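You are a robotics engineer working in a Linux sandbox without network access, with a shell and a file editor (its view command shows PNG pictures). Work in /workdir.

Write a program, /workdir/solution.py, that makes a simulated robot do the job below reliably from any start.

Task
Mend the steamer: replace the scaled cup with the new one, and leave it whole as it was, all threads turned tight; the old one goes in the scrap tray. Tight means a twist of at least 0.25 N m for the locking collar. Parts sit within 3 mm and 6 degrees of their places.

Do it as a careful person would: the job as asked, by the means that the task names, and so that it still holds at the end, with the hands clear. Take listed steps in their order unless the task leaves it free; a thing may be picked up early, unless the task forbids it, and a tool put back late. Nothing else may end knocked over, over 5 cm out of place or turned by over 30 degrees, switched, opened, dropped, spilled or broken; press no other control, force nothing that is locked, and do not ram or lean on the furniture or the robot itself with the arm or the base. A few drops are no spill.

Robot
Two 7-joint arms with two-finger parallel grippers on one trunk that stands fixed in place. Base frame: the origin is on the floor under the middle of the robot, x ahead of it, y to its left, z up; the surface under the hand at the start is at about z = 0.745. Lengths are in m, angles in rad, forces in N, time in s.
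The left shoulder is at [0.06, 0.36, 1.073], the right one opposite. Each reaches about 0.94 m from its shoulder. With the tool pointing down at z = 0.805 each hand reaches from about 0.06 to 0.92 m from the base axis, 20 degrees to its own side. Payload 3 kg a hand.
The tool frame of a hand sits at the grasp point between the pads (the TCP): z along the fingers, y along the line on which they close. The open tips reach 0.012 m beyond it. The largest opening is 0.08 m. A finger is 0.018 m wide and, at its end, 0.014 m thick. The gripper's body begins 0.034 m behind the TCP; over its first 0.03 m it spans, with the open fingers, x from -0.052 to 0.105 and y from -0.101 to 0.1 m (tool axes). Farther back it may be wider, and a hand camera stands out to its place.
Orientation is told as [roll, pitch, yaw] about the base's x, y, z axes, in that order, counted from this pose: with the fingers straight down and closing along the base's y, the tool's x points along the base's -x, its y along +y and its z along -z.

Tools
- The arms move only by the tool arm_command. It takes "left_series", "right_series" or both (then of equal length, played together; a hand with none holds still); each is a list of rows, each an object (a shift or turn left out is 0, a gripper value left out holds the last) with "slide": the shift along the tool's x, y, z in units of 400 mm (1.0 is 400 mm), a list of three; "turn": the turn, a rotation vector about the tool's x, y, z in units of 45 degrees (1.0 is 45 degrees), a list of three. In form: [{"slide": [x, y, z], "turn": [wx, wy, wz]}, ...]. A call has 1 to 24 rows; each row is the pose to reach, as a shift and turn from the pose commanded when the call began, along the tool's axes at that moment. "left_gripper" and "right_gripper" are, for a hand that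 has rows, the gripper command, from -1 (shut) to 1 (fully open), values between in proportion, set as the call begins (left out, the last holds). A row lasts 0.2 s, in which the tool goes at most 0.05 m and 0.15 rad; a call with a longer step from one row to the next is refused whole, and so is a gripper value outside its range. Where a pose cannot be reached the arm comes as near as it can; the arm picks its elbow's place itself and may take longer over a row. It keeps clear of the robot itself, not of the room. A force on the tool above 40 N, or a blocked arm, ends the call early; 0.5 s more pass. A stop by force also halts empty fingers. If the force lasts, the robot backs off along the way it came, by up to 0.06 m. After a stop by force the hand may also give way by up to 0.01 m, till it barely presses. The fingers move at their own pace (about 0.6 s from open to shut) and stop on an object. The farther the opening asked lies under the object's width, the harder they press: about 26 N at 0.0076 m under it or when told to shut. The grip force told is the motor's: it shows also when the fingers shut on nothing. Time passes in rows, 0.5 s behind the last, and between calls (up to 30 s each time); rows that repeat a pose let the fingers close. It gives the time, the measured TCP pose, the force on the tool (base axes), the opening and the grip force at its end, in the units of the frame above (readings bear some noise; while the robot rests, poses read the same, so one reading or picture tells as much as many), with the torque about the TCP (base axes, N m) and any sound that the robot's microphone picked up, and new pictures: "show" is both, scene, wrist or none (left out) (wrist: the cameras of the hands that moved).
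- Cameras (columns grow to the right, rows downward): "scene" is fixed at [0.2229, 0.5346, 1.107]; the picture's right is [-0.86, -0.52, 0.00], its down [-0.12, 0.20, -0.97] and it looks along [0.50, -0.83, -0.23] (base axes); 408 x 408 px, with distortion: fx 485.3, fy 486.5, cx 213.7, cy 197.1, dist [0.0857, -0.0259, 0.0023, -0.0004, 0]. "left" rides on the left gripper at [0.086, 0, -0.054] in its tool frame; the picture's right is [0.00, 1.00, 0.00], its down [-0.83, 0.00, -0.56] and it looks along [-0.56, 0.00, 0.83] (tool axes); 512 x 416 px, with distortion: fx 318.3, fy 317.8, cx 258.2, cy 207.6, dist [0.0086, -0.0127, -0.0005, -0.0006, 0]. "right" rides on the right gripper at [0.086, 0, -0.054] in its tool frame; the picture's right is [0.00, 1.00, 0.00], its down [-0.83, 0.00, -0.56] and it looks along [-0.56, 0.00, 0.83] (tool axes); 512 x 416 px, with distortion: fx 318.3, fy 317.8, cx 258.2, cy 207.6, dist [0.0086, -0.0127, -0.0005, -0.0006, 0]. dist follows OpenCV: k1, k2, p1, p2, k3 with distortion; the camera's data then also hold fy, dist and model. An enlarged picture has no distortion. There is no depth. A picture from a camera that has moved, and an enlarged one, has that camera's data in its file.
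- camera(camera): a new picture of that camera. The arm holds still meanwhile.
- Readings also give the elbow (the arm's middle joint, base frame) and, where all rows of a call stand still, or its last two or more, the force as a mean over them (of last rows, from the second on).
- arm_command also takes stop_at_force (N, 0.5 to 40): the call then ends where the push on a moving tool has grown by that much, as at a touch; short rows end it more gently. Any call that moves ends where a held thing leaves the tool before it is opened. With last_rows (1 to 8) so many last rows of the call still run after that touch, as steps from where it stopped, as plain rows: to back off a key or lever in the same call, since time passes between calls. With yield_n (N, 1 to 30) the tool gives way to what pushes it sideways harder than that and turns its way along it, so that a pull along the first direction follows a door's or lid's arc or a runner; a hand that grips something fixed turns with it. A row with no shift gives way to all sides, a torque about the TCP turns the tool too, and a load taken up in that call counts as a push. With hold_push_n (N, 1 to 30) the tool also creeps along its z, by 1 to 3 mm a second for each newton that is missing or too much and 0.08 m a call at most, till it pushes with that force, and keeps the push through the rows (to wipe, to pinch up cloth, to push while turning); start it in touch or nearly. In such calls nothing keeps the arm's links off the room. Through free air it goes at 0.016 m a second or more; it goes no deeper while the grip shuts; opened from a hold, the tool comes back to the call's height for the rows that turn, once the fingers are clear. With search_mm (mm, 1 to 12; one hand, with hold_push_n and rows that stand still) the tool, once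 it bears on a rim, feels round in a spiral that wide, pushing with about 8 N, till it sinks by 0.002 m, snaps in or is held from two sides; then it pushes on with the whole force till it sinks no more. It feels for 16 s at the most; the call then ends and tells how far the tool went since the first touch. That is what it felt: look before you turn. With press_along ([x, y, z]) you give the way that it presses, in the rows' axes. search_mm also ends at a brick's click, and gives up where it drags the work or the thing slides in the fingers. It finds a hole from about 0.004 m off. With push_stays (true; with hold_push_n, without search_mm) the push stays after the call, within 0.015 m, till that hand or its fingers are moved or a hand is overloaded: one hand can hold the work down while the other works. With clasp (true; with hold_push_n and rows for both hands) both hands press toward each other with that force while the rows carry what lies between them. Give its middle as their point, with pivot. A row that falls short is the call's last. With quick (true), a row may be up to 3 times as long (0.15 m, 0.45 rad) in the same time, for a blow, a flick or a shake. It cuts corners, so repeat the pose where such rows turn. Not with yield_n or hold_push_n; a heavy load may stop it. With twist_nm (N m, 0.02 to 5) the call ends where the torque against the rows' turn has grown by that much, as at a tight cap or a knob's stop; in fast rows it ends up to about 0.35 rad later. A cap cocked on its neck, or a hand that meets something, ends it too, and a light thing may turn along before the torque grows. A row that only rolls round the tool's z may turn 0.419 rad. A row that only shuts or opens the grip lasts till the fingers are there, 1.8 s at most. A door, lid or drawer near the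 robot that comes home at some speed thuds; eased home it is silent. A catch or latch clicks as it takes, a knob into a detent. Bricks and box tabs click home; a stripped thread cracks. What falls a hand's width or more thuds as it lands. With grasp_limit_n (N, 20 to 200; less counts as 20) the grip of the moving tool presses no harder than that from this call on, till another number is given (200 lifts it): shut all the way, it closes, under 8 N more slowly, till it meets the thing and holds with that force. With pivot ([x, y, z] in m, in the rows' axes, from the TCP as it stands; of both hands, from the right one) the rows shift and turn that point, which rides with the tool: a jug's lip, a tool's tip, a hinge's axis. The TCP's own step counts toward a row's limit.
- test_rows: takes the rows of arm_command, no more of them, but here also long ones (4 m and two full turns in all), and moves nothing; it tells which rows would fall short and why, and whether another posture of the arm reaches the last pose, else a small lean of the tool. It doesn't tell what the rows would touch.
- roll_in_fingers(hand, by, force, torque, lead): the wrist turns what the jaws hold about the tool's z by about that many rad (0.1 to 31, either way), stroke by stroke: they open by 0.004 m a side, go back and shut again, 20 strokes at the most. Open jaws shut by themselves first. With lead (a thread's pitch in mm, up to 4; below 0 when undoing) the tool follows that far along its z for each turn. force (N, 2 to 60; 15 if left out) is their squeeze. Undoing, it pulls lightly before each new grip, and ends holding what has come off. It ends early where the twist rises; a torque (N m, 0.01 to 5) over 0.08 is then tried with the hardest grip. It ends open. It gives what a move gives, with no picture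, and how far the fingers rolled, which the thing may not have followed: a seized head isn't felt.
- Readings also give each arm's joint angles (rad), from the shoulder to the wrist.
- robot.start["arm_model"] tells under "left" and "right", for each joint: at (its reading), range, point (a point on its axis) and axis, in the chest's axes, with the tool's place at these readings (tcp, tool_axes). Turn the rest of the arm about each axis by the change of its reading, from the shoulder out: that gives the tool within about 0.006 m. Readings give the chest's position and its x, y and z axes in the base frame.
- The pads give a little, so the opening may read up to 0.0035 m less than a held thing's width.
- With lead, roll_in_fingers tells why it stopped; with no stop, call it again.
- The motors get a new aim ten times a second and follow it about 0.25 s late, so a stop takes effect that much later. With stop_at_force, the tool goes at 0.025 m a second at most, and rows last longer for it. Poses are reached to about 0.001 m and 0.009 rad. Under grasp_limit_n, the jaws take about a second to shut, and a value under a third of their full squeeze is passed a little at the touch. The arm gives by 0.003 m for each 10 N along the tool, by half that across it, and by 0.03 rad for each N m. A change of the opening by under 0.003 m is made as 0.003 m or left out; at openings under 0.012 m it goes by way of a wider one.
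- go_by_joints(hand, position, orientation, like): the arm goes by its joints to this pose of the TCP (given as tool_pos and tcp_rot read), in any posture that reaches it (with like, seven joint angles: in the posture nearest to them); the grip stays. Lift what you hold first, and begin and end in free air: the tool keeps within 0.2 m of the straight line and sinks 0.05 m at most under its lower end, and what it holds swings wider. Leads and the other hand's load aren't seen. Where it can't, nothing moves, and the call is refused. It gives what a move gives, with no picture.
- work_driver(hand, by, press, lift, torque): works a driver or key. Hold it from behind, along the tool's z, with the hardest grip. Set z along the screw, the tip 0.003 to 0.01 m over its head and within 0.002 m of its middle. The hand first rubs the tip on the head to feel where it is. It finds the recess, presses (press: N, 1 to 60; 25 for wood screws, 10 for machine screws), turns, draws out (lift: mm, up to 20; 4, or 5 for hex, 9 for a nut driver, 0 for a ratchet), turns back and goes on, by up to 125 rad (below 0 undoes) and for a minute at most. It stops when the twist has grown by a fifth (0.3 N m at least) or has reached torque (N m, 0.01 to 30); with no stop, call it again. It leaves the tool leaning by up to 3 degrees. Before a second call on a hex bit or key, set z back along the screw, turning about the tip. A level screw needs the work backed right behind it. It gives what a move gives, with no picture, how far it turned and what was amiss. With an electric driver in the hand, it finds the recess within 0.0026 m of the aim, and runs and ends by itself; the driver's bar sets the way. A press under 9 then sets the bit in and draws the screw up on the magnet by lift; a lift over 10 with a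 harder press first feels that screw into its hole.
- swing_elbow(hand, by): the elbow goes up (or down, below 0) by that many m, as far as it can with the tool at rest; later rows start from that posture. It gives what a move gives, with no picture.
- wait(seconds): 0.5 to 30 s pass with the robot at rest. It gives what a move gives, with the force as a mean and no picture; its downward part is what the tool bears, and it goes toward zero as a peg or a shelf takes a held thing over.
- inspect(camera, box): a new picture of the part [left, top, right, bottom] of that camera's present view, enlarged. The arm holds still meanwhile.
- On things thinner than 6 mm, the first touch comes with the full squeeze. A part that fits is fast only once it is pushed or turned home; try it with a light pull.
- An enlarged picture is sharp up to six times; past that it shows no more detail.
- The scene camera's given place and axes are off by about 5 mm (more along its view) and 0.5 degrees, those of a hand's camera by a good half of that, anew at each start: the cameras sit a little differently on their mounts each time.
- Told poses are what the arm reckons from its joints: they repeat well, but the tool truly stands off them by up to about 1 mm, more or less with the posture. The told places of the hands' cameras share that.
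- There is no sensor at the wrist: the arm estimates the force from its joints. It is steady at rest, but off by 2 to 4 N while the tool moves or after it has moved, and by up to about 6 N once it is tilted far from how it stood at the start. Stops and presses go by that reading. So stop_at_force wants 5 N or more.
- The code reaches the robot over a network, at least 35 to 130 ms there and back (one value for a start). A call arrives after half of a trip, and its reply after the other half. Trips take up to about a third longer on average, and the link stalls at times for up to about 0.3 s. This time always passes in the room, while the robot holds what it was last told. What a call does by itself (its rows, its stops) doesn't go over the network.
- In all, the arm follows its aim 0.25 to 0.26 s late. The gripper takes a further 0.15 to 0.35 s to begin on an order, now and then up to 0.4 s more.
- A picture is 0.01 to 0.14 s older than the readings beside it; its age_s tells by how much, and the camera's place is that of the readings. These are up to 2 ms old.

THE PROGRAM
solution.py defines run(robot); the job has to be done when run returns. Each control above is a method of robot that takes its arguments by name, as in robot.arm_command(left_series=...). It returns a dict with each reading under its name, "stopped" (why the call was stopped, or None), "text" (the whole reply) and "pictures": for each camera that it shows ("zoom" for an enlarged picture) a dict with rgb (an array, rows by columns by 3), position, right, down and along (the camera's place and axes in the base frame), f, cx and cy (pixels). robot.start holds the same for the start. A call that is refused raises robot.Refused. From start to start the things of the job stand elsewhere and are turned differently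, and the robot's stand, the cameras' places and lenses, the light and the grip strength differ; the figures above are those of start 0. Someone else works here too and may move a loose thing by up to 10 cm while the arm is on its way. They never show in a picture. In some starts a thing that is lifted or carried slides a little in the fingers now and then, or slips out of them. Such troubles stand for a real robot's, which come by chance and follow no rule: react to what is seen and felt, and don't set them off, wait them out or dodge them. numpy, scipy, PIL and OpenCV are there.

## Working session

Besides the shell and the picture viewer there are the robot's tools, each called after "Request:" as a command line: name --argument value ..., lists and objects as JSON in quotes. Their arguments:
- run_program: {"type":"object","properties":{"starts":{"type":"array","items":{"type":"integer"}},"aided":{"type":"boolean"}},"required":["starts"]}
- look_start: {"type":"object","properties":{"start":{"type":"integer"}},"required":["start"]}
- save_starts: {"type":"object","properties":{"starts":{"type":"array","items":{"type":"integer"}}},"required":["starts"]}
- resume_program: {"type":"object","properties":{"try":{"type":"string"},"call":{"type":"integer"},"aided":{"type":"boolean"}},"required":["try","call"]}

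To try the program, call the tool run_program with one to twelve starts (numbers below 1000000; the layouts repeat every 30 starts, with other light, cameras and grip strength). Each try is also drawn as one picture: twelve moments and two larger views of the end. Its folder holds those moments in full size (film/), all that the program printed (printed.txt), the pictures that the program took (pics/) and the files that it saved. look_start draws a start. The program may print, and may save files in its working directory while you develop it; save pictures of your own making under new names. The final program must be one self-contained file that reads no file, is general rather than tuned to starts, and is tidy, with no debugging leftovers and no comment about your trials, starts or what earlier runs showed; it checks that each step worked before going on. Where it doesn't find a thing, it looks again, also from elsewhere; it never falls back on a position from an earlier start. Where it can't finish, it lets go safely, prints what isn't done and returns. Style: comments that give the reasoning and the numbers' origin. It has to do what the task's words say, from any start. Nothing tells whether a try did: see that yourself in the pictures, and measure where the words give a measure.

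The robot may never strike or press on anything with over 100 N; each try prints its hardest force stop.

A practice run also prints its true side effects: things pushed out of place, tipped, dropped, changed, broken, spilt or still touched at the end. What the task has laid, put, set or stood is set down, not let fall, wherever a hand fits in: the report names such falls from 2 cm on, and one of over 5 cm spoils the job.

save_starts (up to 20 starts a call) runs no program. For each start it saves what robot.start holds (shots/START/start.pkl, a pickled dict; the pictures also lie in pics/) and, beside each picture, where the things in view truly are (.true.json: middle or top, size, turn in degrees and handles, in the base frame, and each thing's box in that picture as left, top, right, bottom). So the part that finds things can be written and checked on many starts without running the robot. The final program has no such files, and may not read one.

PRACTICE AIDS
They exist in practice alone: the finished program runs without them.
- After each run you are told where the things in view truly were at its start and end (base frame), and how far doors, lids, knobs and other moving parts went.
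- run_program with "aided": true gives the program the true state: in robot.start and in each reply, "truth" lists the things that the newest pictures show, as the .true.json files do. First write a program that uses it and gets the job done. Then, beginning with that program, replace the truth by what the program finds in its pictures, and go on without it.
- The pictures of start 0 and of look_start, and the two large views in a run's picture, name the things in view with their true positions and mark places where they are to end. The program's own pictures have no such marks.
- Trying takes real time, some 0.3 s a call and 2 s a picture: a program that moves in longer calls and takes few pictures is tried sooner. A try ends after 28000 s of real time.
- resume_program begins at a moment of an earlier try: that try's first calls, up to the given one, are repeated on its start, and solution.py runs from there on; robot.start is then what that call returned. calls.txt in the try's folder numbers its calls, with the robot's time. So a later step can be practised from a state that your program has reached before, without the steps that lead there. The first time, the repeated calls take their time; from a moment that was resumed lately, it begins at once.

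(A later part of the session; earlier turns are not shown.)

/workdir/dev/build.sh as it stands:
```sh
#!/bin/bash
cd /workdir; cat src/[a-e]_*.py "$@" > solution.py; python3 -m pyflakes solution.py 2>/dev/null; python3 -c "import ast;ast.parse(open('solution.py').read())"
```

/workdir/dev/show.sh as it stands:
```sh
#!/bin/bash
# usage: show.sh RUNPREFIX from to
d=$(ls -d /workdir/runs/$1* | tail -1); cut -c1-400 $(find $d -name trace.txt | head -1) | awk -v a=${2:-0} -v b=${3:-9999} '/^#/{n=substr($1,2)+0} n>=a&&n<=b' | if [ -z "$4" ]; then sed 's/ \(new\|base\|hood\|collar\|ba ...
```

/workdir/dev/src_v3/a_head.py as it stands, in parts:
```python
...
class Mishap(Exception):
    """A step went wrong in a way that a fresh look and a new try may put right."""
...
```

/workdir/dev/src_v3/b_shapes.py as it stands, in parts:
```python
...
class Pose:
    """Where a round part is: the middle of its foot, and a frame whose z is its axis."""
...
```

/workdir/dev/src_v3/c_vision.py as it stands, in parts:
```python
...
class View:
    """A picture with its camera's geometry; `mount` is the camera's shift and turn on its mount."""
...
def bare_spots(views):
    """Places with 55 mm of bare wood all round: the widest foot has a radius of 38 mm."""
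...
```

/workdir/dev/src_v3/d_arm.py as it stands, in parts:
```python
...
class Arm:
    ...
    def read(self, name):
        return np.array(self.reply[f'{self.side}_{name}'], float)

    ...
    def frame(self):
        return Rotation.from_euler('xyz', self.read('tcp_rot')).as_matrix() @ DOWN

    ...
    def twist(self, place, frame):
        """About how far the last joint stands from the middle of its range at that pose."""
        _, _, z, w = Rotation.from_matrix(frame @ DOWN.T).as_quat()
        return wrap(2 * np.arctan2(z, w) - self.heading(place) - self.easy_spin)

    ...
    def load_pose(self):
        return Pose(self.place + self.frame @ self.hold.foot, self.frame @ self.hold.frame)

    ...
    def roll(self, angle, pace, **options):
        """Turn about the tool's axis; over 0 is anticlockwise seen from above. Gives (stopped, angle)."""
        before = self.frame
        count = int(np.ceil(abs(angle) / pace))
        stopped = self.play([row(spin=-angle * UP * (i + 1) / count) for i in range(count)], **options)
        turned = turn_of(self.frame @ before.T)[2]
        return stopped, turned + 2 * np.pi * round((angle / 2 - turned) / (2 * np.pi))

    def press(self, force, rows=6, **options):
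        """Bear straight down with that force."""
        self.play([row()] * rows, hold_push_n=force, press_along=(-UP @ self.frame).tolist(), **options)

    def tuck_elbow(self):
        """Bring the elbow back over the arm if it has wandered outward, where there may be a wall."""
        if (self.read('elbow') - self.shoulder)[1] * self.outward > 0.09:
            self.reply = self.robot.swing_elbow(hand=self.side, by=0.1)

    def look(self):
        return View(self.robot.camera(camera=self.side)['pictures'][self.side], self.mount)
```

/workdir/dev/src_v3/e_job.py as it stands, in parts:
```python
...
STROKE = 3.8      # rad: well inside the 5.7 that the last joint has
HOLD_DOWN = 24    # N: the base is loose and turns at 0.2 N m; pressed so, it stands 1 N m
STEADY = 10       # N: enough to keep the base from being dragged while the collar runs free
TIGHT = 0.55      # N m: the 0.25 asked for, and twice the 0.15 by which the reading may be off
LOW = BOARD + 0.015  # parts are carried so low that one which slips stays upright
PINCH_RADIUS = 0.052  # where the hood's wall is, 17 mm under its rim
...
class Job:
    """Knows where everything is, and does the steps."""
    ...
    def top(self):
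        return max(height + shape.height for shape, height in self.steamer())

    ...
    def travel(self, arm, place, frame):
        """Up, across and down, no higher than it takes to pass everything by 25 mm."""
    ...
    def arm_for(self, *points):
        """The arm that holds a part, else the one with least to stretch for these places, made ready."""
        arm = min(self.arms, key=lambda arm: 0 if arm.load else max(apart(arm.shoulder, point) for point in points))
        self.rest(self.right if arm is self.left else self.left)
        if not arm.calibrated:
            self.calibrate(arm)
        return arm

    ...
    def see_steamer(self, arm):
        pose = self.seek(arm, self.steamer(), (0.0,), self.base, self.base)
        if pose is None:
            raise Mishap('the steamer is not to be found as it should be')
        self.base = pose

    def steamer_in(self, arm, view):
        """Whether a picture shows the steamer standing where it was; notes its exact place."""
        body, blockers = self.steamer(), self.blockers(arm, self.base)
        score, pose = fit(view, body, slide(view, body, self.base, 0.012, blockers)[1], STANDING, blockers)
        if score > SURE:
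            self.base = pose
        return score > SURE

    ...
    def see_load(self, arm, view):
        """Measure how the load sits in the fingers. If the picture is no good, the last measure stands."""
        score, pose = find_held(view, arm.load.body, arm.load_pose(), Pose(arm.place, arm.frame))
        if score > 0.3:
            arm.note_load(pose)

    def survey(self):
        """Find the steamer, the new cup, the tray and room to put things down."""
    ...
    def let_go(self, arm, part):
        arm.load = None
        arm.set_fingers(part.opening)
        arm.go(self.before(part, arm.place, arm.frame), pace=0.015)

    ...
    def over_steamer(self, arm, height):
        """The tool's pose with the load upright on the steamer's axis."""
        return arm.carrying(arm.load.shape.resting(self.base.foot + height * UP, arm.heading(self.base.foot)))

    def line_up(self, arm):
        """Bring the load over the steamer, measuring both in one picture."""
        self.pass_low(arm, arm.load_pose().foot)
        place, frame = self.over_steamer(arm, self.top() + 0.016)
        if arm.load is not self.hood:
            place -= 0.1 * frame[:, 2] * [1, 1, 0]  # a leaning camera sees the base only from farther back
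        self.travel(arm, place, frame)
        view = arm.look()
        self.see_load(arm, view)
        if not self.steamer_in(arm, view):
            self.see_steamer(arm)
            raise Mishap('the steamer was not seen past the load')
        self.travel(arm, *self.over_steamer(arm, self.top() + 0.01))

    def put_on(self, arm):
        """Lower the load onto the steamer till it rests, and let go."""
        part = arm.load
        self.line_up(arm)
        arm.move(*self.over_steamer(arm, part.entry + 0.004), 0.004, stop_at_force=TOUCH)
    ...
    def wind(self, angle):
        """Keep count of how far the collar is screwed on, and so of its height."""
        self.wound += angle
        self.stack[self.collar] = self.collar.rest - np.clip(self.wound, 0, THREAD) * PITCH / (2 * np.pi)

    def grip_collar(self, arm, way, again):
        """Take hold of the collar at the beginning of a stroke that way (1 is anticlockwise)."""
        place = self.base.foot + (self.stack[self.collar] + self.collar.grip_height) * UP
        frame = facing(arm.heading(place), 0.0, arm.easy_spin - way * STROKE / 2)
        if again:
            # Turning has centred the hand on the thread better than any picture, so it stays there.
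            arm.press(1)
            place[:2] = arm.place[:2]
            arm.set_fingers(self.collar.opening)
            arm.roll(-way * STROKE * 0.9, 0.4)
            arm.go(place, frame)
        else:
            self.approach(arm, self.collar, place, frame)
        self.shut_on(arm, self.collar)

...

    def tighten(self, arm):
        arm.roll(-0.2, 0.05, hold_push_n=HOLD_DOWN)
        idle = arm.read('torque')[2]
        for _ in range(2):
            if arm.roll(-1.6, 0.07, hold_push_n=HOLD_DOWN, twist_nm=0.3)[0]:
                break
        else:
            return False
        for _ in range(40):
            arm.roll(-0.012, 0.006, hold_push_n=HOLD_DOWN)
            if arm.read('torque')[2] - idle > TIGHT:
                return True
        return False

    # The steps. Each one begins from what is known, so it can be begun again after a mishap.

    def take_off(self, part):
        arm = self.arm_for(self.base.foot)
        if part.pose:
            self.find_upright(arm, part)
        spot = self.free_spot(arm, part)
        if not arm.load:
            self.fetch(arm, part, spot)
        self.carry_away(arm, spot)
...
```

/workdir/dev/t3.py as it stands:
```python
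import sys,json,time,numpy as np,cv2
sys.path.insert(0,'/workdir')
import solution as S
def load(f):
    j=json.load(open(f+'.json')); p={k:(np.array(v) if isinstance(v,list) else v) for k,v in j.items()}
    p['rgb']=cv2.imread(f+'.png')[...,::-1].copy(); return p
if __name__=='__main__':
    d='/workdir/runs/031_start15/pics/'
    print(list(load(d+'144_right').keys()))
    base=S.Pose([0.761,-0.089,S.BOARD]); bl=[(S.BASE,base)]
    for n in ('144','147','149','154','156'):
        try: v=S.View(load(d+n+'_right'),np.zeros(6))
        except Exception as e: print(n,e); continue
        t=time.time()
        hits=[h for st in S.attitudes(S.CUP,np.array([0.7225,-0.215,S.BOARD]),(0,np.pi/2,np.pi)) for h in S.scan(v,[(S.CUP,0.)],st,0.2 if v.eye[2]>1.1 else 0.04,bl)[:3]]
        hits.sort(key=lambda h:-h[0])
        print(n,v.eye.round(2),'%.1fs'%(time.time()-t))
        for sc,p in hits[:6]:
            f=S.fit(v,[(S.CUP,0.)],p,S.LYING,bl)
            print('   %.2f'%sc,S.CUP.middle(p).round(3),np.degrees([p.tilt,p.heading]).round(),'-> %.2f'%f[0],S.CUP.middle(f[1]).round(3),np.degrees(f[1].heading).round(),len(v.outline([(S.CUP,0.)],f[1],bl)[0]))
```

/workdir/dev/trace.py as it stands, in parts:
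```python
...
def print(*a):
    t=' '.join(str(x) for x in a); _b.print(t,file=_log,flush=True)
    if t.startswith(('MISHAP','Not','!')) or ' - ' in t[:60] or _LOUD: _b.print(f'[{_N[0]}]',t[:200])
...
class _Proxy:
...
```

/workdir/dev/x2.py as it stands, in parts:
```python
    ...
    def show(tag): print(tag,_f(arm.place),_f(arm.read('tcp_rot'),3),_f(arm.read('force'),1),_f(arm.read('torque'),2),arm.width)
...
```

```bash
cd /workdir; python3 - <<'E'
p='src/e_job.py'; s=open(p).read()
s=s.replace("""            arm.roll(-way * STROKE * 0.9, 0.4)
""","""            arm.roll(-way * STROKE * 0.45 - arm.twist(arm.place, arm.frame), 0.4)
""")
a=s.index("    def tighten(self, arm):"); b=s.index("    # The steps.")
s=s[:a]+'''    def tighten(self, arm):
        """One stroke of the last turn; tells whether it has made the collar tight.

        The twist rises gently while the gasket is squeezed and then steeply, by 0.25 N m for each
        0.012 rad. So wherever the thread does not run free, it is turned in steps of that size.
        """
        free = 3  # steps in a row that have felt no resistance
        for _ in range(80):
            room = arm.twist(arm.place, arm.frame) + STROKE / 2
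            if room < 0.05:
                break
            if free >= 3:
                stopped, angle = arm.roll(-min(room, 1.6), 0.07, hold_push_n=HOLD_DOWN, twist_nm=0.3)
                free = 0 if stopped else free
            else:
                angle = arm.roll(-0.012, 0.006, hold_push_n=HOLD_DOWN)[1]
                free = free + 1 if arm.read('torque')[2] < SNUG else 0
            self.wind(-angle)
            if free == 0 and arm.read('torque')[2] > TIGHT:
                return True
        return False

'''+s[b:]
s=s.replace("TIGHT = 0.55      # N m: the 0.25 asked for, and twice the 0.15 by which the reading may be off\n",
"SNUG = 0.25       # N m: the most that the reading shows while the thread runs free\nTIGHT = 0.72      # N m: leaves the 0.25 asked for well covered, whatever the reading's error\n")
s=s.replace("""            place -= 0.1 * frame[:, 2] * [1, 1, 0]  # a leaning camera sees the base only from farther back
        self.travel(arm, place, frame)
        view = arm.look()
        self.see_load(arm, view)
        if not self.steamer_in(arm, view):
            self.see_steamer(arm)
            raise Mishap('the steamer was not seen past the load')
        self.travel(arm, *self.over_steamer(arm, self.top() + 0.01))
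""","""            place -= 0.1 * frame[:, 2] * [1, 1, 0]  # a leaning camera sees the base only from farther back
        self.travel(arm, place, frame)
        for _ in range(2):
            view, assumed = arm.look(), arm.load_pose()
            self.see_load(arm, view)
            if not self.steamer_in(arm, view):
                self.see_steamer(arm)
                raise Mishap('the steamer was not seen past the load')
            slid = np.linalg.norm(arm.load_pose().foot - assumed.foot)
            self.travel(arm, *self.over_steamer(arm, self.top() + 0.01))
            if slid < 0.002:  # a fit from far off is less exact, so that one is repeated
                break
""")
open(p,'w').write(s)
p='src/d_arm.py'; s=open(p).read()
s=s.replace('''        """Bring the elbow back over the arm if it has wandered outward, where there may be a wall."""
        if (self.read('elbow') - self.shoulder)[1] * self.outward > 0.09:
            self.reply = self.robot.swing_elbow(hand=self.side, by=0.1)
''','''        """Bring the elbow back over the arm if it has wandered, toward a wall or the other arm."""
        aside = (self.read('elbow') - self.shoulder)[1] * self.outward
        if not -0.2 < aside < 0.09:
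            self.reply = self.robot.swing_elbow(hand=self.side, by=0.2)
''')
open(p,'w').write(s)
E
cat > dev/x5.py <<'E'

def run(robot):
    # undo torque of the untouched steamer, then tighten, then undo again, then over-tighten
    global _LOUD
    robot=_Proxy(robot); job=Job(robot)
    job.survey(); job.take_off(job.hood)
    arm=job.arm_for(job.base.foot); job.see_steamer(arm)
    arm.easy_spin+=1.0
    job.grip_collar(arm,1,False); arm.press(HOLD_DOWN)
    def steps(n,d,name):
        out=[]; tot=0
        for i in range(n):
            tot+=arm.roll(d,abs(d)/2,hold_push_n=HOLD_DOWN)[1]; out.append('%.3f:%.2f'%(tot,arm.read('torque')[2]))
            if 'heard' in arm.reply['text']: out.append(arm.reply['text'][arm.reply['text'].index('heard'):][:30])
        _b.print(name,' '.join(out))
    steps(10,0.012,'undo'); steps(12,0.05,'undo more')
    arm.easy_spin-=1.0
    _b.print('tight',job.tighten(arm),arm.read('torque'),arm.read('tcp_rot'))
    steps(14,0.012,'undo'); steps(10,0.05,'undo more')
    _b.print('tight',job.tighten(arm),arm.read('torque'),arm.read('tcp_rot'))
    steps(20,-0.012,'over')
    arm.press(1); job.let_go(arm,job.collar); arm.look()
E
dev/build.sh dev/trace.py dev/x5.py
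```

```text
(no output)
```

Request:
run_program --starts '[12]' --aided true

```text
start 12: the program ran to its end; ended at 189 s after 165 calls; force stops 0; side effects: none; picture: runs/033_start12/film.png
truly, at the start (base frame, m): new cup middle [0.635, 0.272, 0.781], turned -37.0 degrees; vent lid middle [0.66, 0.01, 0.872], turned -90.0 degrees; locking collar middle [0.66, 0.01, 0.866], turned -90.0 degrees; face hood middle [0.66, 0.01, 0.935], turned -90.0 degrees; scrap top [0.575, -0.265, 0.758], turned -90.0 degrees; scrap tray middle [0.575, -0.265, 0.765], turned -90.0 degrees; steamer base middle [0.66, 0.01, 0.796], turned -90.0 degrees; leaflet middle [0.915, -0.09, 0.878], turned -89.0 degrees; grey work board middle [0.64, -0.01, 0.749], turned -90.0 degrees
truly, at the end (base frame, m): new cup middle [0.636, 0.271, 0.781], turned -37.0 degrees; vent lid middle [0.665, 0.007, 0.872], turned -104.0 degrees; locking collar middle [0.665, 0.008, 0.866], turned -104.0 degrees; face hood middle [0.409, -0.058, 0.789], turned -113.0 degrees; scrap top [0.576, -0.266, 0.758], turned -90.0 degrees; steamer base middle [0.665, 0.008, 0.796], turned -104.0 degrees; grey work board middle [0.641, -0.011, 0.749], turned -90.0 degrees; leaflet middle [0.915, -0.09, 0.878], turned -89.0 degrees; scrap tray middle [0.576, -0.266, 0.765], turned -90.0 degrees
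undo 0.007:0.06 0.023:0.33 0.034:0.22 0.043:0.03 0.054:-0.20 0.059:-0.46 0.063:-0.50 0.075:-0.49 0.089:-0.44 0.101:-0.42
undo more 0.046:-0.47 0.105:-0.43 0.156:-0.25 0.210:-0.32 0.259:-0.28 0.310:-0.23 0.364:-0.14 0.409:-0.01 0.463:-0.07 0.519:-0.15 0.564:0.06 0.612:0.03
tight True [0.09 0.3  1.12] [ 4.000e-03 -2.000e-03 -2.147e+00]
undo -0.002:0.61 -0.002:0.28 0.000:0.06 0.004:-0.41 0.007:-0.46 0.021:-0.34 0.035:-0.43 0.047:-0.48 0.059:-0.41 0.072:-0.51 0.084:-0.48 0.096:-0.49 0.108:-0.40 0.121:-0.37
undo more 0.048:-0.41 0.101:-0.30 0.153:-0.37 0.205:-0.19 0.258:-0.25 0.305:-0.18 0.359:-0.03 0.413:-0.01 0.464:0.00 0.513:0.03
tight True [0.07 0.25 1.01] [ 3.000e-03 -2.000e-03 -2.143e+00]
over -0.002:1.25 -0.007:1.46 -0.030:1.19 -0.031:1.18 -0.039:1.43 -0.061:1.20 -0.066:1.39 -0.079:1.51 -0.094:1.48 -0.100:1.61 -0.116:1.49 -0.122:1.61 -0.136:1.48 -0.157:1.36 -0.163:1.51 -0.169:1.54 -0.187:1.70 -0.196:1.78 -0.213:1.59 -0.225:1.68
```

```bash
cd /workdir; cat >> dev/trace.py <<'E'

# state snapshots at each step, and resuming from them
def _state(job):
    P=lambda p: p and (p.foot,p.frame)
    return dict(parts=[(P(p.pose),p.fallen,job.stack.get(p)) for p in job.parts],order=[job.parts.index(p) for p in job.stack],wound=job.wound,base=P(job.base),tray=job.tray,
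                spots=None if job.spots is None else job.spots.astype('f4'),arms=[(a.mount,a.calibrated) for a in job.arms])
def _restore(job,s):
    P=lambda p: p and Pose(*p)
    for p,(pose,fallen,_) in zip(job.parts,s['parts']): p.pose,p.fallen=P(pose),fallen
    job.stack={job.parts[i]:s['parts'][i][2] for i in s['order']}
    job.wound,job.base,job.tray,job.spots=s['wound'],P(s['base']),s['tray'],s['spots'].astype(float)
    for a,(m,c) in zip(job.arms,s['arms']): a.mount,a.calibrated=m,c
_RESUME=None; _STOP=99; _JOB=[None]; _PATCH=None
_steps=Job.steps
def _steps2(job):
    _JOB[0]=job; states={}
    if _RESUME: _restore(job,_RESUME[1])
    if _PATCH: _PATCH(job)
    for i,st in enumerate(_steps(job)):
        if _RESUME and i<_RESUME[0]: continue
        if i>_STOP: return
        states[i]=(_N[0],st[0],_state(job)); _pickle.dump(states,open('states.pkl','wb'))
        yield st
Job.steps=_steps2
E
cat > dev/resume.py <<'E'
# usage: resume.py TRY STEP [STOP] -> writes dev/_res.py
import sys,pickle,glob,base64,zlib
d=sorted(glob.glob(f'/workdir/runs/{sys.argv[1]}*'))[-1]
S=pickle.load(open(glob.glob(d+'/**/states.pkl',recursive=True)[0],'rb'))
if len(sys.argv)<3:
    print([(i,n,name) for i,(n,name,_) in S.items()]); sys.exit()
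i=int(sys.argv[2]); n,name,s=S[i]
open('/workdir/dev/_res.py','w').write(f"\nimport base64,zlib\n_RESUME=({i},_pickle.loads(zlib.decompress(base64.b64decode({base64.b64encode(zlib.compress(pickle.dumps(s)))!r}))))\n_STOP={sys.argv[3] if len(sys.argv)>3 else 99}\n")
print(d,'call',n,name)
E
dev/build.sh dev/trace.py
```

```text
(no output)
```

Request:
run_program --starts '[7,8,9,10]' --aided true

```text
start 7: the program ran to its end; ended at 445 s after 301 calls; force stops 0; side effects: none; picture: runs/034_start7/film.png
truly, at the start (base frame, m): new cup middle [0.676, 0.255, 0.781], turned 97.0 degrees; vent lid middle [0.76, 0.11, 0.872], turned -90.0 degrees; locking collar middle [0.76, 0.11, 0.866], turned -90.0 degrees; face hood middle [0.76, 0.11, 0.935], turned -90.0 degrees; scrap top [0.675, -0.165, 0.758], turned -90.0 degrees; scrap tray middle [0.675, -0.165, 0.765], turned -90.0 degrees; steamer base middle [0.76, 0.11, 0.796], turned -90.0 degrees
truly, at the end (base frame, m): vent lid middle [0.764, 0.108, 0.872], turned -92.0 degrees; locking collar middle [0.764, 0.108, 0.866], turned -9.0 degrees; face hood middle [0.764, 0.108, 0.935], turned -90.0 degrees; scaled cup middle [0.677, -0.162, 0.785], turned -120.0 degrees; scrap top [0.676, -0.165, 0.758], turned -90.0 degrees
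[117] MISHAP the scaled cup slipped out of the fingers

start 8: the program ran to its end; ended at 415 s after 271 calls; force stops 0; side effects: none; picture: runs/034_start8/film.png
truly, at the start (base frame, m): new cup middle [0.596, 0.345, 0.781], turned 152.0 degrees; locking collar middle [0.66, 0.11, 0.866], turned -90.0 degrees; face hood middle [0.66, 0.11, 0.935], turned -90.0 degrees; scrap top [0.575, -0.165, 0.758], turned -90.0 degrees; scrap tray middle [0.575, -0.165, 0.765], turned -90.0 degrees
truly, at the end (base frame, m): locking collar middle [0.665, 0.109, 0.866], turned -10.0 degrees; face hood middle [0.665, 0.109, 0.935], turned -92.0 degrees; scaled cup middle [0.576, -0.162, 0.785], turned -113.0 degrees; scrap top [0.576, -0.165, 0.758], turned -90.0 degrees

start 9: the program ran to its end; ended at 426 s after 272 calls; force stops 0; side effects: none; picture: runs/034_start9/film.png
truly, at the start (base frame, m): new cup middle [0.714, 0.179, 0.781], turned 0.0 degrees; vent lid middle [0.71, 0.01, 0.872], turned -90.0 degrees; locking collar middle [0.71, 0.01, 0.866], turned -90.0 degrees; face hood middle [0.71, 0.01, 0.935], turned -90.0 degrees; scrap top [0.625, -0.265, 0.758], turned -90.0 degrees; scrap tray middle [0.625, -0.265, 0.765], turned -90.0 degrees; steamer base middle [0.71, 0.01, 0.796], turned -90.0 degrees
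truly, at the end (base frame, m): vent lid middle [0.713, 0.009, 0.872], turned -92.0 degrees; locking collar middle [0.714, 0.009, 0.866], turned -8.0 degrees; face hood middle [0.714, 0.009, 0.935], turned -95.0 degrees; scaled cup middle [0.626, -0.263, 0.785], turned -109.0 degrees; scrap top [0.626, -0.265, 0.758], turned -90.0 degrees

start 10: the program ran to its end; ended at 472 s after 319 calls; force stops 0; side effects: none; picture: runs/034_start10/film.png
truly, at the start (base frame, m): new cup middle [0.673, 0.229, 0.781], turned 90.0 degrees; vent lid middle [0.71, 0.11, 0.872], turned -90.0 degrees; locking collar middle [0.71, 0.11, 0.866], turned -90.0 degrees; face hood middle [0.71, 0.11, 0.935], turned -90.0 degrees; scrap top [0.625, -0.165, 0.758], turned -90.0 degrees; scrap tray middle [0.625, -0.165, 0.765], turned -90.0 degrees
truly, at the end (base frame, m): vent lid middle [0.714, 0.106, 0.872], turned -90.0 degrees; locking collar middle [0.714, 0.107, 0.866], turned -4.0 degrees; face hood middle [0.714, 0.107, 0.935], turned -93.0 degrees; scaled cup middle [0.625, -0.163, 0.785], turned -87.0 degrees; scrap top [0.626, -0.165, 0.758], turned -90.0 degrees
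[121] MISHAP the scaled cup slipped out of the fingers
[135] MISHAP the scaled cup slipped out of the fingers
```

```bash
cd /workdir; dev/show.sh 034_start7 108 140 t | sed -E 's/ F \[.* q\[[^]]*\]//; s/(new|collar|hood|basket|base|tray)=\[[^]]*\][^ ]* ?//g' | cut -c1-170; echo; dev/show.sh 034_start10 112 158 t | sed -E 's/ F \[.* q\[[^]]*\]//; s/(new|collar|hood|basket|base|tray)=\[[^]]*\][^ ]* ?//g' | cut -c1-170
```

```text
#109 177.3 l go<travel<approach [0.7566 0.1102 0.8827] [0.00 -0.16 -0.34] 
#110 178.1 l set_fingers<approach<grasp [0.7566 0.1103 0.8829] [0.00 -0.16 -0.34] 
#111 pic left approach<grasp<fetch sca=[0.761 0.109 0.826]y-88 
       fit 0.85 [0.7613 0.1087 0.7532]
#112 180.2 l approach<grasp<fetch [0.7610 0.1084 0.8540] [0.00 -0.16 -0.34] 
#113 181.8 l set_fingers<shut_on<grasp [0.7610 0.1083 0.8539] [0.00 -0.16 -0.34] 
#114 184.0 l go<lift_off<fetch [0.7614 0.1088 0.9065] [0.00 -0.16 -0.34] 
#115 pic left lift_off<fetch<scrap sca=[0.761 0.110 0.878]y-88 
       find_held 0.74 [0.7623 0.1089 0.8509] tilt 0.3  shift [-0.7 -0.2 0.5]
       fit 0.88 [0.7615 0.1087 0.7532]
#116 186.7 l go<travel<pass_low [0.7156 -0.0345 0.9038] [-0.01 -0.15 -0.54] 
#117 187.7 l go<travel<pass_low [0.7170 -0.0336 0.8467] [0.00 -0.15 -0.54] heard: thud | stopped in row 3 (left hand): the held thing left the tool; th
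MISHAP the scaled cup slipped out of the fingers
#118 189.2 l back_off<run<run [0.7167 -0.0338 0.8467] [0.00 -0.15 -0.54] 
#119 190.4 l set_fingers<back_off<run [0.7167 -0.0338 0.8467] [0.00 -0.15 -0.54] 
#120 191.9 l back_off<run<run [0.7114 -0.0307 0.8862] [0.00 -0.15 -0.54] 
#121 194.1 l go<travel<overviews [0.5562 -0.1006 1.1203] [0.00 -0.01 -0.12] 
#122 pic left overviews<see_tray<scrap sca=[0.715 -0.034 0.781]y-99 
       find_tray [ 0.67625 -0.1625   0.7575 ]
#123 196.4 l go<travel<look_at [0.7142 -0.0309 0.8853] [0.00 0.00 -0.54] 
#124 197.4 l go<travel<look_at [0.7145 -0.0322 0.8878] [0.00 0.00 -0.54] 
#125 pic left look_at<close_look<seek sca=[0.715 -0.034 0.781]y-99 
       fit 0.91 [0.7156 -0.0343 0.7530]
       fit 0.32 [0.6859 -0.0395 0.7796]
       fit 0.30 [0.6982 -0.0578 0.7794]
       fit 0.34 [0.7060 -0.0624 0.7789]
       fit 0.39 [0.7202 -0.0655 0.7791]
       fit 0.26 [0.7265 -0.0621 0.7796]
       fit 0.29 [0.7324 -0.0581 0.7792]
       fit 0.30 [0.7569 -0.0715 0.7794]
       fit 0.26 [0.7415 -0.0476 0.7780]
       fit 0.25 [0.7441 -0.0423 0.7794]
       fit 0.23 [0.7453 -0.0321 0.7791]
       fit 0.35 [0.7464 -0.0267 0.7790]
       fit 0.38 [0.7377 -0.0146 0.7790]
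       fit 0.36 [0.7250 -0.0079 0.7794]
       fit 0.39 [0.7120 -0.0079 0.7798]
       fit 0.43 [0.6976 -0.0150 0.7788]
       fit 0.39 [0.6907 -0.0250 0.7790]
       fit 0.90 [0.7154 -0.0342 0.8075]
       fit 0.62 [0.7191 -0.0353 0.7450]
       fit 0.38 [0.6927 -0.0413 0.7708]
       fit 0.35 [0.6973 -0.0563 0.7706]
       fit 0.44 [0.7123 -0.0685 0.7705]
       fit 0.42 [0.7257 -0.0682 0.7708]
       fit 0.27 [0.7297 -0.0631 0.7711]
       fit 0.28 [0.7344 -0.0608 0.7711]
       fit 0.27 [0.7425 -0.0530 0.7706]
       fit 0.29 [0.7459 -0.0485 0.7716]
       fit 0.24 [0.7464 -0.0424 0.7710]
       fit 0.30 [0.7486 -0.0363 0.7709]
       fit 0.43 [0.7509 -0.0307 0.7706]
       fit 0.45 [0.7452 -0.0178 0.7707]
       fit 0.37 [0.7287 -0.0089 0.7711]
       fit 0.43 [0.7152 -0.0085 0.7712]
       fit 0.43 [0.7043 -0.0148 0.7707]
       fit 0.43 [0.6960 -0.0265 0.7715]
       fit 0.70 [0.7194 -0.0353 0.7988]
#127 200.8 l go<travel<approach [0.7114 -0.0328 0.8371] [0.00 -0.16 -0.34] 
#128 202.5 l set_fingers<approach<grasp [0.7114 -0.0327 0.8371] [0.00 -0.16 -0.34] 
#129 pic left approach<grasp<fetch sca=[0.715 -0.034 0.781]y-99 
       fit 0.81 [0.7157 -0.0343 0.7533]
#130 204.6 l approach<grasp<fetch [0.7157 -0.0347 0.8084] [0.00 -0.16 -0.34] 
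#131 206.4 l set_fingers<shut_on<grasp [0.7157 -0.0347 0.8084] [0.00 -0.16 -0.34] 
#132 208.2 l go<fetch<scrap [0.7154 -0.0347 0.8280] [0.00 -0.16 -0.34] 
#134 209.3 l go<travel<set_down [0.7154 -0.0346 0.8381] [0.00 -0.16 -0.34] 
#135 211.3 l go<travel<set_down [0.6764 -0.1630 0.8394] [-0.00 -0.17 -0.70] 
#136 pic left set_down<carry_away<scrap sca=[0.676 -0.162 0.812]y-119 
       find_held 0.77 [0.6766 -0.1628 0.7840] tilt 0.4  shift [0.2 0.1 -0.1]
#137 213.0 l go<set_down<carry_away [0.6768 -0.1627 0.8246] [0.01 -0.16 -0.71] 
#138 214.6 l lower<set_down<carry_away [0.6768 -0.1635 0.8125] [0.01 -0.16 -0.71] stopped in row 5 (left hand): force
#139 215.8 l set_fingers<let_go<set_down [0.6768 -0.1635 0.8125] [0.01 -0.16 -0.71] 
#140 216.9 l go<let_go<set_down [0.6728 -0.1605 0.8423] [0.01 -0.16 -0.71] 
put on the new cup

#112 pic left approach<grasp<fetch sca=[0.710 0.109 0.826]y-90 
       fit 0.83 [0.7095 0.1084 0.7532]
#113 183.5 l approach<grasp<fetch [0.7088 0.1080 0.8520] [0.00 -0.01 -0.37] 
#114 185.2 l set_fingers<shut_on<grasp [0.7092 0.1090 0.8518] [-0.00 0.00 -0.37] 
#115 187.3 l go<lift_off<fetch [0.7083 0.1076 0.9045] [-0.00 -0.00 -0.37] 
#116 pic left lift_off<fetch<scrap sca=[0.710 0.107 0.879]1y-89 
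       find_held 0.80 [0.7097 0.1065 0.8507] tilt 0.7  shift [-1.5 0.1 0.2]
       fit 0.87 [0.7094 0.1082 0.7530]
#117 189.7 l go<travel<pass_low [0.6645 -0.0328 0.8969] [-0.02 0.00 -0.58] 
#118 191.1 l go<travel<pass_low [0.6638 -0.0324 0.8220] [-0.01 -0.00 -0.58] 
#120 192.3 l go<travel<set_down [0.6637 -0.0324 0.8371] [-0.01 -0.00 -0.58] 
#121 192.9 l go<travel<set_down [0.6628 -0.0380 0.8374] [-0.01 -0.00 -0.58] stopped in row 1 (left hand): the held thing left the tool; the commanded pose 
MISHAP the scaled cup slipped out of the fingers
#122 194.5 l back_off<run<run [0.6628 -0.0380 0.8374] [-0.01 -0.01 -0.58] 
#123 195.7 l set_fingers<back_off<run [0.6628 -0.0380 0.8374] [-0.01 -0.01 -0.58] 
#124 197.2 l back_off<run<run [0.6624 -0.0378 0.8778] [-0.01 -0.00 -0.58] 
#125 199.5 l go<travel<overviews [0.5032 -0.0997 1.1199] [0.00 -0.01 -0.13] 
#126 pic left overviews<see_tray<scrap sca=[0.665 -0.033 0.781]y-101 
       find_tray [ 0.62375 -0.1625   0.7575 ]
#127 201.8 l go<travel<look_at [0.6605 -0.0374 0.8853] [-0.01 0.00 -0.58] 
#128 pic left look_at<close_look<seek sca=[0.665 -0.033 0.781]y-101 
       fit 0.92 [0.6634 -0.0344 0.7532]
       fit 0.39 [0.6380 -0.0402 0.7793]
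       fit 0.34 [0.6428 -0.0537 0.7797]
       fit 0.34 [0.6598 -0.0673 0.7794]
       fit 0.33 [0.6731 -0.0680 0.7795]
       fit 0.27 [0.6771 -0.0631 0.7798]
       fit 0.28 [0.6816 -0.0570 0.7798]
       fit 0.28 [0.6861 -0.0523 0.7797]
       fit 0.30 [0.6892 -0.0482 0.7789]
       fit 0.27 [0.6922 -0.0409 0.7791]
       fit 0.27 [0.6939 -0.0341 0.7796]
       fit 0.36 [0.6941 -0.0257 0.7795]
       fit 0.34 [0.6925 -0.0178 0.7794]
       fit 0.32 [0.6778 -0.0084 0.7799]
       fit 0.40 [0.6598 -0.0075 0.7801]
       fit 0.45 [0.6443 -0.0159 0.7794]
       fit 0.42 [0.6391 -0.0256 0.7787]
       fit 0.92 [0.6631 -0.0342 0.8078]
       fit 0.65 [0.6692 -0.0355 0.7454]
       fit 0.48 [0.6403 -0.0433 0.7715]
       fit 0.40 [0.6453 -0.0559 0.7711]
       fit 0.46 [0.6591 -0.0670 0.7706]
       fit 0.39 [0.6731 -0.0678 0.7703]
       fit 0.31 [0.6799 -0.0641 0.7710]
       fit 0.30 [0.6839 -0.0587 0.7716]
       fit 0.27 [0.6871 -0.0583 0.7714]
       fit 0.31 [0.6960 -0.0478 0.7707]
       fit 0.29 [0.6962 -0.0447 0.7708]
       fit 0.29 [0.6958 -0.0365 0.7712]
       fit 0.46 [0.6973 -0.0289 0.7706]
       fit 0.38 [0.6939 -0.0180 0.7706]
       fit 0.36 [0.6812 -0.0092 0.7713]
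       fit 0.43 [0.6618 -0.0093 0.7714]
       fit 0.45 [0.6526 -0.0183 0.7709]
       fit 0.46 [0.6451 -0.0289 0.7710]
       fit 0.69 [0.6657 -0.0363 0.8000]
#130 205.1 l go<travel<approach [0.6630 -0.0350 0.8349] [-0.00 -0.00 -0.98] 
#131 206.4 l set_fingers<approach<grasp [0.6631 -0.0350 0.8348] [-0.00 -0.00 -0.98] 
#132 pic left approach<grasp<fetch sca=[0.665 -0.033 0.781]y-101 
       fit 0.85 [0.6634 -0.0342 0.7536]
#133 208.6 l approach<grasp<fetch [0.6634 -0.0344 0.8066] [0.01 0.00 -0.98] 
#134 210.4 l set_fingers<shut_on<grasp [0.6636 -0.0343 0.8068] [0.00 0.01 -0.98] 
#135 211.9 l go<fetch<scrap [0.6636 -0.0342 0.8275] [0.01 0.01 -0.98] stopped in row 6 (left hand): the held thing left the tool; the commanded pose is
MISHAP the scaled cup slipped out of the fingers
#136 213.5 l back_off<run<run [0.6636 -0.0342 0.8274] [0.01 0.01 -0.98] 
#137 214.7 l set_fingers<back_off<run [0.6636 -0.0342 0.8274] [0.01 0.01 -0.98] 
#138 216.5 l back_off<run<run [0.6637 -0.0341 0.8676] [0.01 0.01 -0.98] 
#139 218.7 l go<travel<overviews [0.5037 -0.0997 1.1206] [-0.00 -0.00 -0.12] 
#140 pic left overviews<see_tray<scrap sca=[0.664 -0.034 0.781]y-101 
       find_tray [ 0.62375 -0.16375  0.7575 ]
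#141 221.1 l go<travel<look_at [0.6603 -0.0323 0.8859] [-0.00 0.00 -0.58] 
#142 pic left look_at<close_look<seek sca=[0.664 -0.034 0.781]y-101 
       fit 0.90 [0.6632 -0.0347 0.7531]
       fit 0.39 [0.6376 -0.0405 0.7792]
       fit 0.33 [0.6440 -0.0585 0.7792]
       fit 0.35 [0.6593 -0.0682 0.7794]
       fit 0.37 [0.6725 -0.0685 0.7795]
       fit 0.25 [0.6760 -0.0630 0.7799]
       fit 0.28 [0.6808 -0.0578 0.7796]
       fit 0.28 [0.6851 -0.0537 0.7787]
       fit 0.29 [0.6891 -0.0483 0.7788]
       fit 0.26 [0.6920 -0.0416 0.7792]
       fit 0.23 [0.6935 -0.0368 0.7792]
       fit 0.34 [0.6976 -0.0304 0.7794]
       fit 0.37 [0.6921 -0.0182 0.7795]
       fit 0.33 [0.6768 -0.0085 0.7798]
       fit 0.39 [0.6588 -0.0084 0.7796]
       fit 0.40 [0.6449 -0.0160 0.7789]
       fit 0.42 [0.6391 -0.0257 0.7786]
       fit 0.90 [0.6628 -0.0346 0.8076]
       fit 0.60 [0.6668 -0.0358 0.7453]
       fit 0.43 [0.6400 -0.0444 0.7711]
       fit 0.39 [0.6458 -0.0582 0.7715]
       fit 0.43 [0.6587 -0.0680 0.7707]
       fit 0.40 [0.6742 -0.0684 0.7711]
       fit 0.27 [0.6794 -0.0641 0.7715]
       fit 0.28 [0.6836 -0.0615 0.7710]
       fit 0.30 [0.6890 -0.0574 0.7716]
       fit 0.31 [0.6953 -0.0495 0.7706]
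       fit 0.28 [0.6957 -0.0425 0.7715]
       fit 0.28 [0.6957 -0.0384 0.7716]
       fit 0.42 [0.6976 -0.0308 0.7707]
       fit 0.39 [0.6938 -0.0190 0.7709]
       fit 0.37 [0.6797 -0.0098 0.7715]
       fit 0.42 [0.6617 -0.0100 0.7716]
       fit 0.42 [0.6519 -0.0193 0.7708]
       fit 0.45 [0.6449 -0.0284 0.7713]
       fit 0.68 [0.6652 -0.0370 0.8001]
#144 224.8 l go<travel<approach [0.6629 -0.0355 0.8343] [-0.00 0.01 -0.98] 
#145 226.0 l set_fingers<approach<grasp [0.6629 -0.0355 0.8343] [-0.00 0.01 -0.98] 
#146 pic left approach<grasp<fetch sca=[0.664 -0.034 0.781]y-101 
       fit 0.85 [0.6627 -0.0349 0.7534]
#147 228.2 l approach<grasp<fetch [0.6633 -0.0344 0.8065] [0.00 -0.00 -0.98] 
#148 230.1 l set_fingers<shut_on<grasp [0.6633 -0.0344 0.8067] [-0.00 -0.00 -0.98] 
#149 231.8 l go<fetch<scrap [0.6634 -0.0347 0.8266] [-0.00 -0.00 -0.98] 
#151 233.0 l go<travel<set_down [0.6631 -0.0339 0.8364] [-0.00 -0.00 -0.98] 
#152 235.0 l go<travel<set_down [0.6243 -0.1645 0.8369] [0.00 -0.00 -0.75] 
#153 pic left set_down<carry_away<scrap sca=[0.624 -0.164 0.812]1y-88 
       find_held 0.83 [0.6239 -0.1648 0.7838] tilt 0.8  shift [0.3 -0.6 -0.5]
#154 236.7 l go<set_down<carry_away [0.6243 -0.1631 0.8233] [-0.01 -0.00 -0.75] 
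#155 238.6 l lower<set_down<carry_away [0.6246 -0.1630 0.8105] [-0.01 -0.00 -0.74] stopped in row 6 (left hand): force
#156 239.8 l set_fingers<let_go<set_down [0.6246 -0.1630 0.8105] [-0.01 -0.00 -0.74] 
#157 241.0 l go<let_go<set_down [0.6249 -0.1628 0.8385] [-0.01 -0.00 -0.74] 
put on the new cup
#158 242.1 l go<travel<look_at [0.6252 -0.1631 0.8638] [-0.01 -0.00 -0.74] 
```

```bash
cd /workdir; dev/build.sh; cat > dev/mk15.py <<'E'
import sys; sys.path.insert(0,'/workdir/dev')
from t3 import *
import pickle,base64,zlib
d='/workdir/runs/031_start15/pics/'
spots=S.bare_spots([S.View(load(d+n),np.zeros(6)) for n in ('003_left','004_right')])
I=np.eye(3); T=S.TABLE; B=S.BOARD
s=dict(parts=[((np.array([0.7225,-0.2149,0.83]),I),True,None),((np.array([0.684,0.191,B]),I),False,None),((np.array([0.779,-0.549,T]),I),False,None),((np.array([0.378,0.18,T]),I),False,None),((np.array([0.527,-0.028,T]),I),False,None)],
 order=[],wound=0.,base=(np.array([0.7623,-0.0908,0.7533]),I),tray=np.array([0.67625,-0.365,0.7575]),spots=spots.astype('f4'),arms=[(np.zeros(6),False),(np.array([1.8,0,-0.8,0.5,1.9,-1.9])*1e-3,True)])
open('/workdir/dev/_res15.py','w').write(f"\nimport base64,zlib\n_RESUME=(4,_pickle.loads(zlib.decompress(base64.b64decode({base64.b64encode(zlib.compress(pickle.dumps(s)))!r}))))\n_STOP=4\n")
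E
python3 dev/mk15.py; dev/build.sh dev/trace.py dev/_res15.py
```

```text
(no output)
```

Request:
resume_program --try "031_start15" --call 117 --aided true

```text
start 15: the program ran to its end; ended at 396 s after 88 calls; force stops 0; side effects: none; picture: runs/035_start15/film.png
truly, at the start (base frame, m): new cup middle [0.684, 0.191, 0.781], turned -165.0 degrees; vent lid middle [0.76, -0.09, 0.872], turned -90.0 degrees; locking collar middle [0.76, -0.09, 0.866], turned -90.0 degrees; face hood middle [0.76, -0.09, 0.935], turned -90.0 degrees; scrap top [0.675, -0.365, 0.758], turned -90.0 degrees
truly, at the end (base frame, m): new cup middle [0.684, 0.191, 0.781], turned -165.0 degrees; herb basket middle [0.779, -0.549, 0.759], turned -125.0 degrees; vent lid middle [0.78, -0.549, 0.78], turned -125.0 degrees; locking collar middle [0.378, 0.18, 0.781], turned -57.0 degrees; face hood middle [0.527, -0.028, 0.789], turned -73.0 degrees; scaled cup middle [0.536, 0.18, 0.771], turned 30.0 degrees; scrap top [0.675, -0.365, 0.758], turned -90.0 degrees
[11] ! fallen scaled cup [ 0.726 -0.187  0.778] [90. 73.]
[35] MISHAP the scaled cup is not to be found
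[50] MISHAP the scaled cup is not to be found
[66] MISHAP the scaled cup is not to be found
[88] MISHAP the right arm cannot get to [0.36 0.31 0.89]
[88] Not done: scrap the scaled cup
```

```bash
cd /workdir; cat > dev/sh2.sh <<'E'
#!/bin/bash
# compact trace: sh2.sh RUN from to THING
W=400 /workdir/dev/show.sh $1 $2 $3 t | python3 -c "
import sys,re
keep=sys.argv[1].split(',') if len(sys.argv)>1 else []
fits=[]
def flush():
    global fits
    if fits: print('     ',len(fits),'fits, best',max(fits,key=lambda l:float(l.split()[1])).strip()); fits=[]
for l in sys.stdin:
    l=l.rstrip()
    if l.strip().startswith('fit '): fits.append(l); continue
    flush()
    l=re.sub(r'(\w+)=\[[^]]*\]\S* ?',lambda m:m.group(0) if m.group(1) in keep else '',l)
    l=re.sub(r' Tz \S+','',l); l=re.sub(r' el \S+','',l)
    print(l[:200])
flush()
" $4
E
chmod +x dev/sh2.sh; dev/sh2.sh 035 0 50 sca
```

```text
scrap the scaled cup
#1 187.3 r go<travel<overviews [0.5560 -0.3647 1.1192] [0.00 -0.01 0.00] F [-0 0 0] w 0.03 q[-0.1 -0.2 0.0 2.2 0.0 1.2 -0.0]
#2 pic right overviews<see_tray<scrap sca=[0.725 -0.186 0.780]90y-16 
       find_tray [ 0.67625 -0.36375  0.7575 ]
#3 190.1 r go<travel<look_at [0.7193 -0.2161 0.8863] [0.00 0.01 0.21] F [-1 -2 1] w 0.03 q[0.1 0.6 0.1 1.7 -0.1 0.9 0.1]
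#4 pic right look_at<close_look<seek sca=[0.725 -0.186 0.780]90y-16 
      36 fits, best fit 0.34 [0.7158 -0.2225 0.7806]
#5 195.2 r go<travel<overviews [0.6014 -0.2147 1.1200] [0.00 0.00 0.01] F [-4 -2 1] w 0.03 q[0.1 0.0 0.1 1.9 0.0 1.2 0.3]
#6 pic right overviews<guesses<seek sca=[0.725 -0.186 0.780]90y-16 
#7 205.9 r go<travel<look_at [0.7256 -0.1940 0.8886] [-0.01 0.01 1.17] F [-2 0 2] w 0.03 q[0.1 0.6 0.2 1.6 -0.2 0.9 -0.8]
#8 206.9 r go<travel<look_at [0.7239 -0.1925 0.8891] [0.00 -0.00 1.18] F [-0 -1 2] w 0.03 q[0.1 0.6 0.2 1.7 -0.2 0.9 -0.8]
#9 pic right look_at<close_look<seek sca=[0.725 -0.186 0.780]90y-16 
      36 fits, best fit 0.92 [0.7183 -0.2129 0.7782]
#10 210.2 r go<travel<look_at [0.7243 -0.1922 0.8878] [0.00 -0.00 1.27] F [-1 -2 2] w 0.03 q[0.0 0.6 0.2 1.6 -0.2 0.9 -0.9]
#11 pic right look_at<close_look<seek sca=[0.725 -0.186 0.780]90y-16 
      36 fits, best fit 0.92 [0.7182 -0.2125 0.7782]
! fallen scaled cup [ 0.726 -0.187  0.778] [90. 73.]
#13 213.9 r go<travel<approach [0.7265 -0.1867 0.8313] [-0.00 -0.00 1.28] F [-0 -1 1] w 0.03 q[0.1 0.7 0.2 1.6 -0.2 0.8 -0.9]
#14 215.6 r set_fingers<approach<stand_up [0.7265 -0.1869 0.8313] [-0.00 -0.00 1.28] F [-0 -0 1] w 0.0724 q[0.1 0.7 0.2 1.6 -0.2 0.8 -0.9]
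#15 pic right approach<stand_up<find_upright sca=[0.725 -0.186 0.780]90y-16 
      1 fits, best fit 0.86 [0.7181 -0.2125 0.7782]
#16 218.8 r approach<stand_up<find_upright [0.7253 -0.1871 0.7780] [-0.00 -0.00 1.28] F [-3 -1 -0] w 0.0724 q[0.1 0.8 0.2 1.6 -0.2 0.7 -0.9]
#17 220.5 r set_fingers<shut_on<stand_up [0.7257 -0.1870 0.7784] [0.00 0.01 1.27] F [-3 -0 1] w 0.051 q[0.1 0.8 0.2 1.6 -0.2 0.7 -0.9]
#18 222.1 r go<stand_up<find_upright [0.7253 -0.1868 0.8024] [0.00 0.01 1.27] F [-3 1 -0] w 0.051 q[0.1 0.8 0.2 1.6 -0.2 0.8 -0.9]
#20 224.0 r go<travel<set_down [0.7255 -0.1869 0.8752] [0.00 0.01 1.27] F [-3 -2 0] w 0.051 q[0.1 0.7 0.2 1.6 -0.2 0.9 -0.9]
#21 228.2 r go<travel<set_down [0.5388 0.1788 0.8750] [-0.00 0.01 2.10] F [-1 2 1] w 0.051 q[0.5 0.8 0.4 1.4 -0.4 1.0 -1.0]
#22 229.8 r go<travel<set_down [0.5401 0.1795 0.7953] [-0.00 0.01 2.10] F [0 0 2] w 0.051 q[0.5 0.9 0.4 1.4 -0.4 0.9 -1.0]
#23 pic right set_down<stand_up<find_upright sca=[0.539 0.181 0.797]89y29 
       find_held 0.73 [0.5541 0.1567 0.7975] tilt 91.6  shift [0.1 -0.3 -2.5]
#24 231.5 r go<set_down<stand_up [0.5398 0.1796 0.7815] [0.00 -0.02 2.09] F [-0 0 -1] w 0.051 q[0.5 1.0 0.4 1.4 -0.4 0.8 -1.0]
#25 233.1 r lower<set_down<stand_up [0.5397 0.1799 0.7694] [0.00 -0.02 2.09] F [0 -1 2] w 0.051 q[0.5 1.0 0.4 1.4 -0.4 0.8 -1.0] stopped in row 5 (right hand): force
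#26 234.2 r set_fingers<let_go<set_down [0.5398 0.1799 0.7693] [0.00 -0.02 2.09] F [0 -1 2] w 0.0721 q[0.5 1.0 0.4 1.4 -0.4 0.8 -1.0]
#27 235.8 r go<let_go<set_down [0.5398 0.1791 0.8247] [0.00 -0.02 2.09] F [-1 1 0] w 0.0721 q[0.5 0.9 0.4 1.4 -0.4 0.9 -1.0]
#28 237.0 r go<travel<look_at [0.5430 0.1739 0.8793] [-0.00 -0.00 2.10] F [-2 -2 -0] w 0.0721 q[0.5 0.8 0.4 1.5 -0.4 1.0 -1.1]
#29 pic right look_at<close_look<seek sca=[0.536 0.180 0.771]90y30 
      36 fits, best fit 0.42 [0.5472 0.1535 0.7707]
#30 243.1 r go<travel<overviews [0.4338 0.1012 1.1212] [-0.00 0.00 0.11] F [0 3 0] w 0.0721 q[0.6 0.1 0.3 1.8 -0.0 1.2 0.8]
#31 pic right overviews<guesses<seek sca=[0.536 0.180 0.771]90y30
#32 251.6 r go<travel<look_at [0.5249 0.1712 0.8881] [-0.00 -0.00 0.40] F [-1 0 -2] w 0.0721 q[0.6 0.7 0.3 1.5 -0.2 0.9 0.6]
#33 pic right look_at<close_look<seek sca=[0.536 0.180 0.771]90y30 
      36 fits, best fit 0.68 [0.5503 0.1547 0.7706]
#34 257.4 r go<travel<look_at [0.5403 0.1732 0.8800] [-0.00 0.00 2.08] F [-2 1 1] w 0.0721 q[0.4 0.8 0.5 1.5 -0.5 1.0 -1.0]
#35 pic right look_at<close_look<seek sca=[0.536 0.180 0.771]90y30 
      36 fits, best fit 0.42 [0.5469 0.1536 0.7707]
MISHAP the scaled cup is not to be found
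#36 260.9 l back_off<run<run [0.3408 0.3795 1.1434] [0.00 -0.00 -0.00] F [1 1 -0] w 0.0799 q[0.1 -0.9 -0.1 2.6 -0.1 1.4 0.0]
#37 261.7 r set_fingers<back_off<run [0.5402 0.1734 0.8801] [-0.00 0.00 2.08] F [-2 1 1] w 0.0721 q[0.4 0.8 0.5 1.5 -0.5 1.0 -1.0]
#38 263.5 r back_off<run<run [0.5401 0.1736 0.9199] [-0.00 0.00 2.08] F [-1 -1 -1] w 0.0721 q[0.4 0.8 0.6 1.5 -0.4 1.0 -1.0]
#39 268.5 r go<travel<overviews [0.5583 -0.3632 1.1197] [0.00 0.00 0.00] F [-2 0 2] w 0.0721 q[-0.2 -0.2 0.2 2.1 0.0 1.2 -0.0]
#40 269.5 r go<travel<overviews [0.5568 -0.3639 1.1197] [0.00 0.00 0.00] F [-1 -0 1] w 0.0721 q[-0.2 -0.2 0.2 2.1 0.0 1.2 -0.0]
#41 pic right overviews<see_tray<scrap 
       find_tray [ 0.67625 -0.36375  0.7575 ]
#42 274.7 r go<travel<look_at [0.5445 0.1728 0.8786] [0.00 0.01 2.09] F [-2 1 -2] w 0.0721 q[0.4 0.8 0.5 1.4 -0.5 1.0 -1.0]
#43 275.7 r go<travel<look_at [0.5433 0.1751 0.8801] [-0.00 0.00 2.10] F [-2 -0 -0] w 0.0721 q[0.4 0.8 0.6 1.4 -0.5 1.0 -1.0]
#44 pic right look_at<close_look<seek sca=[0.536 0.180 0.771]90y30 
      36 fits, best fit 0.45 [0.5472 0.1538 0.7702]
#45 281.4 r go<travel<overviews [0.4338 0.1003 1.1195] [0.01 0.00 0.11] F [-1 -0 -0] w 0.0721 q[0.5 0.1 0.4 1.8 -0.0 1.2 0.8]
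#46 pic right overviews<guesses<seek sca=[0.536 0.180 0.771]90y30
#47 291.1 r go<travel<look_at [0.5270 0.1692 0.8879] [-0.00 0.00 0.39] F [-2 -1 0] w 0.0721 q[0.6 0.7 0.4 1.5 -0.3 0.9 0.6]
#48 pic right look_at<close_look<seek sca=[0.536 0.180 0.771]90y30 
      36 fits, best fit 0.72 [0.5240 0.2018 0.7704]
#49 296.8 r go<travel<look_at [0.5370 0.1781 0.8803] [0.00 0.00 2.09] F [-0 -2 2] w 0.0721 q[0.4 0.9 0.6 1.4 -0.6 1.0 -1.0]
#50 pic right look_at<close_look<seek sca=[0.536 0.180 0.771]90y30 
      36 fits, best fit 0.45 [0.5477 0.1536 0.7702]
MISHAP the scaled cup is not to be found
```

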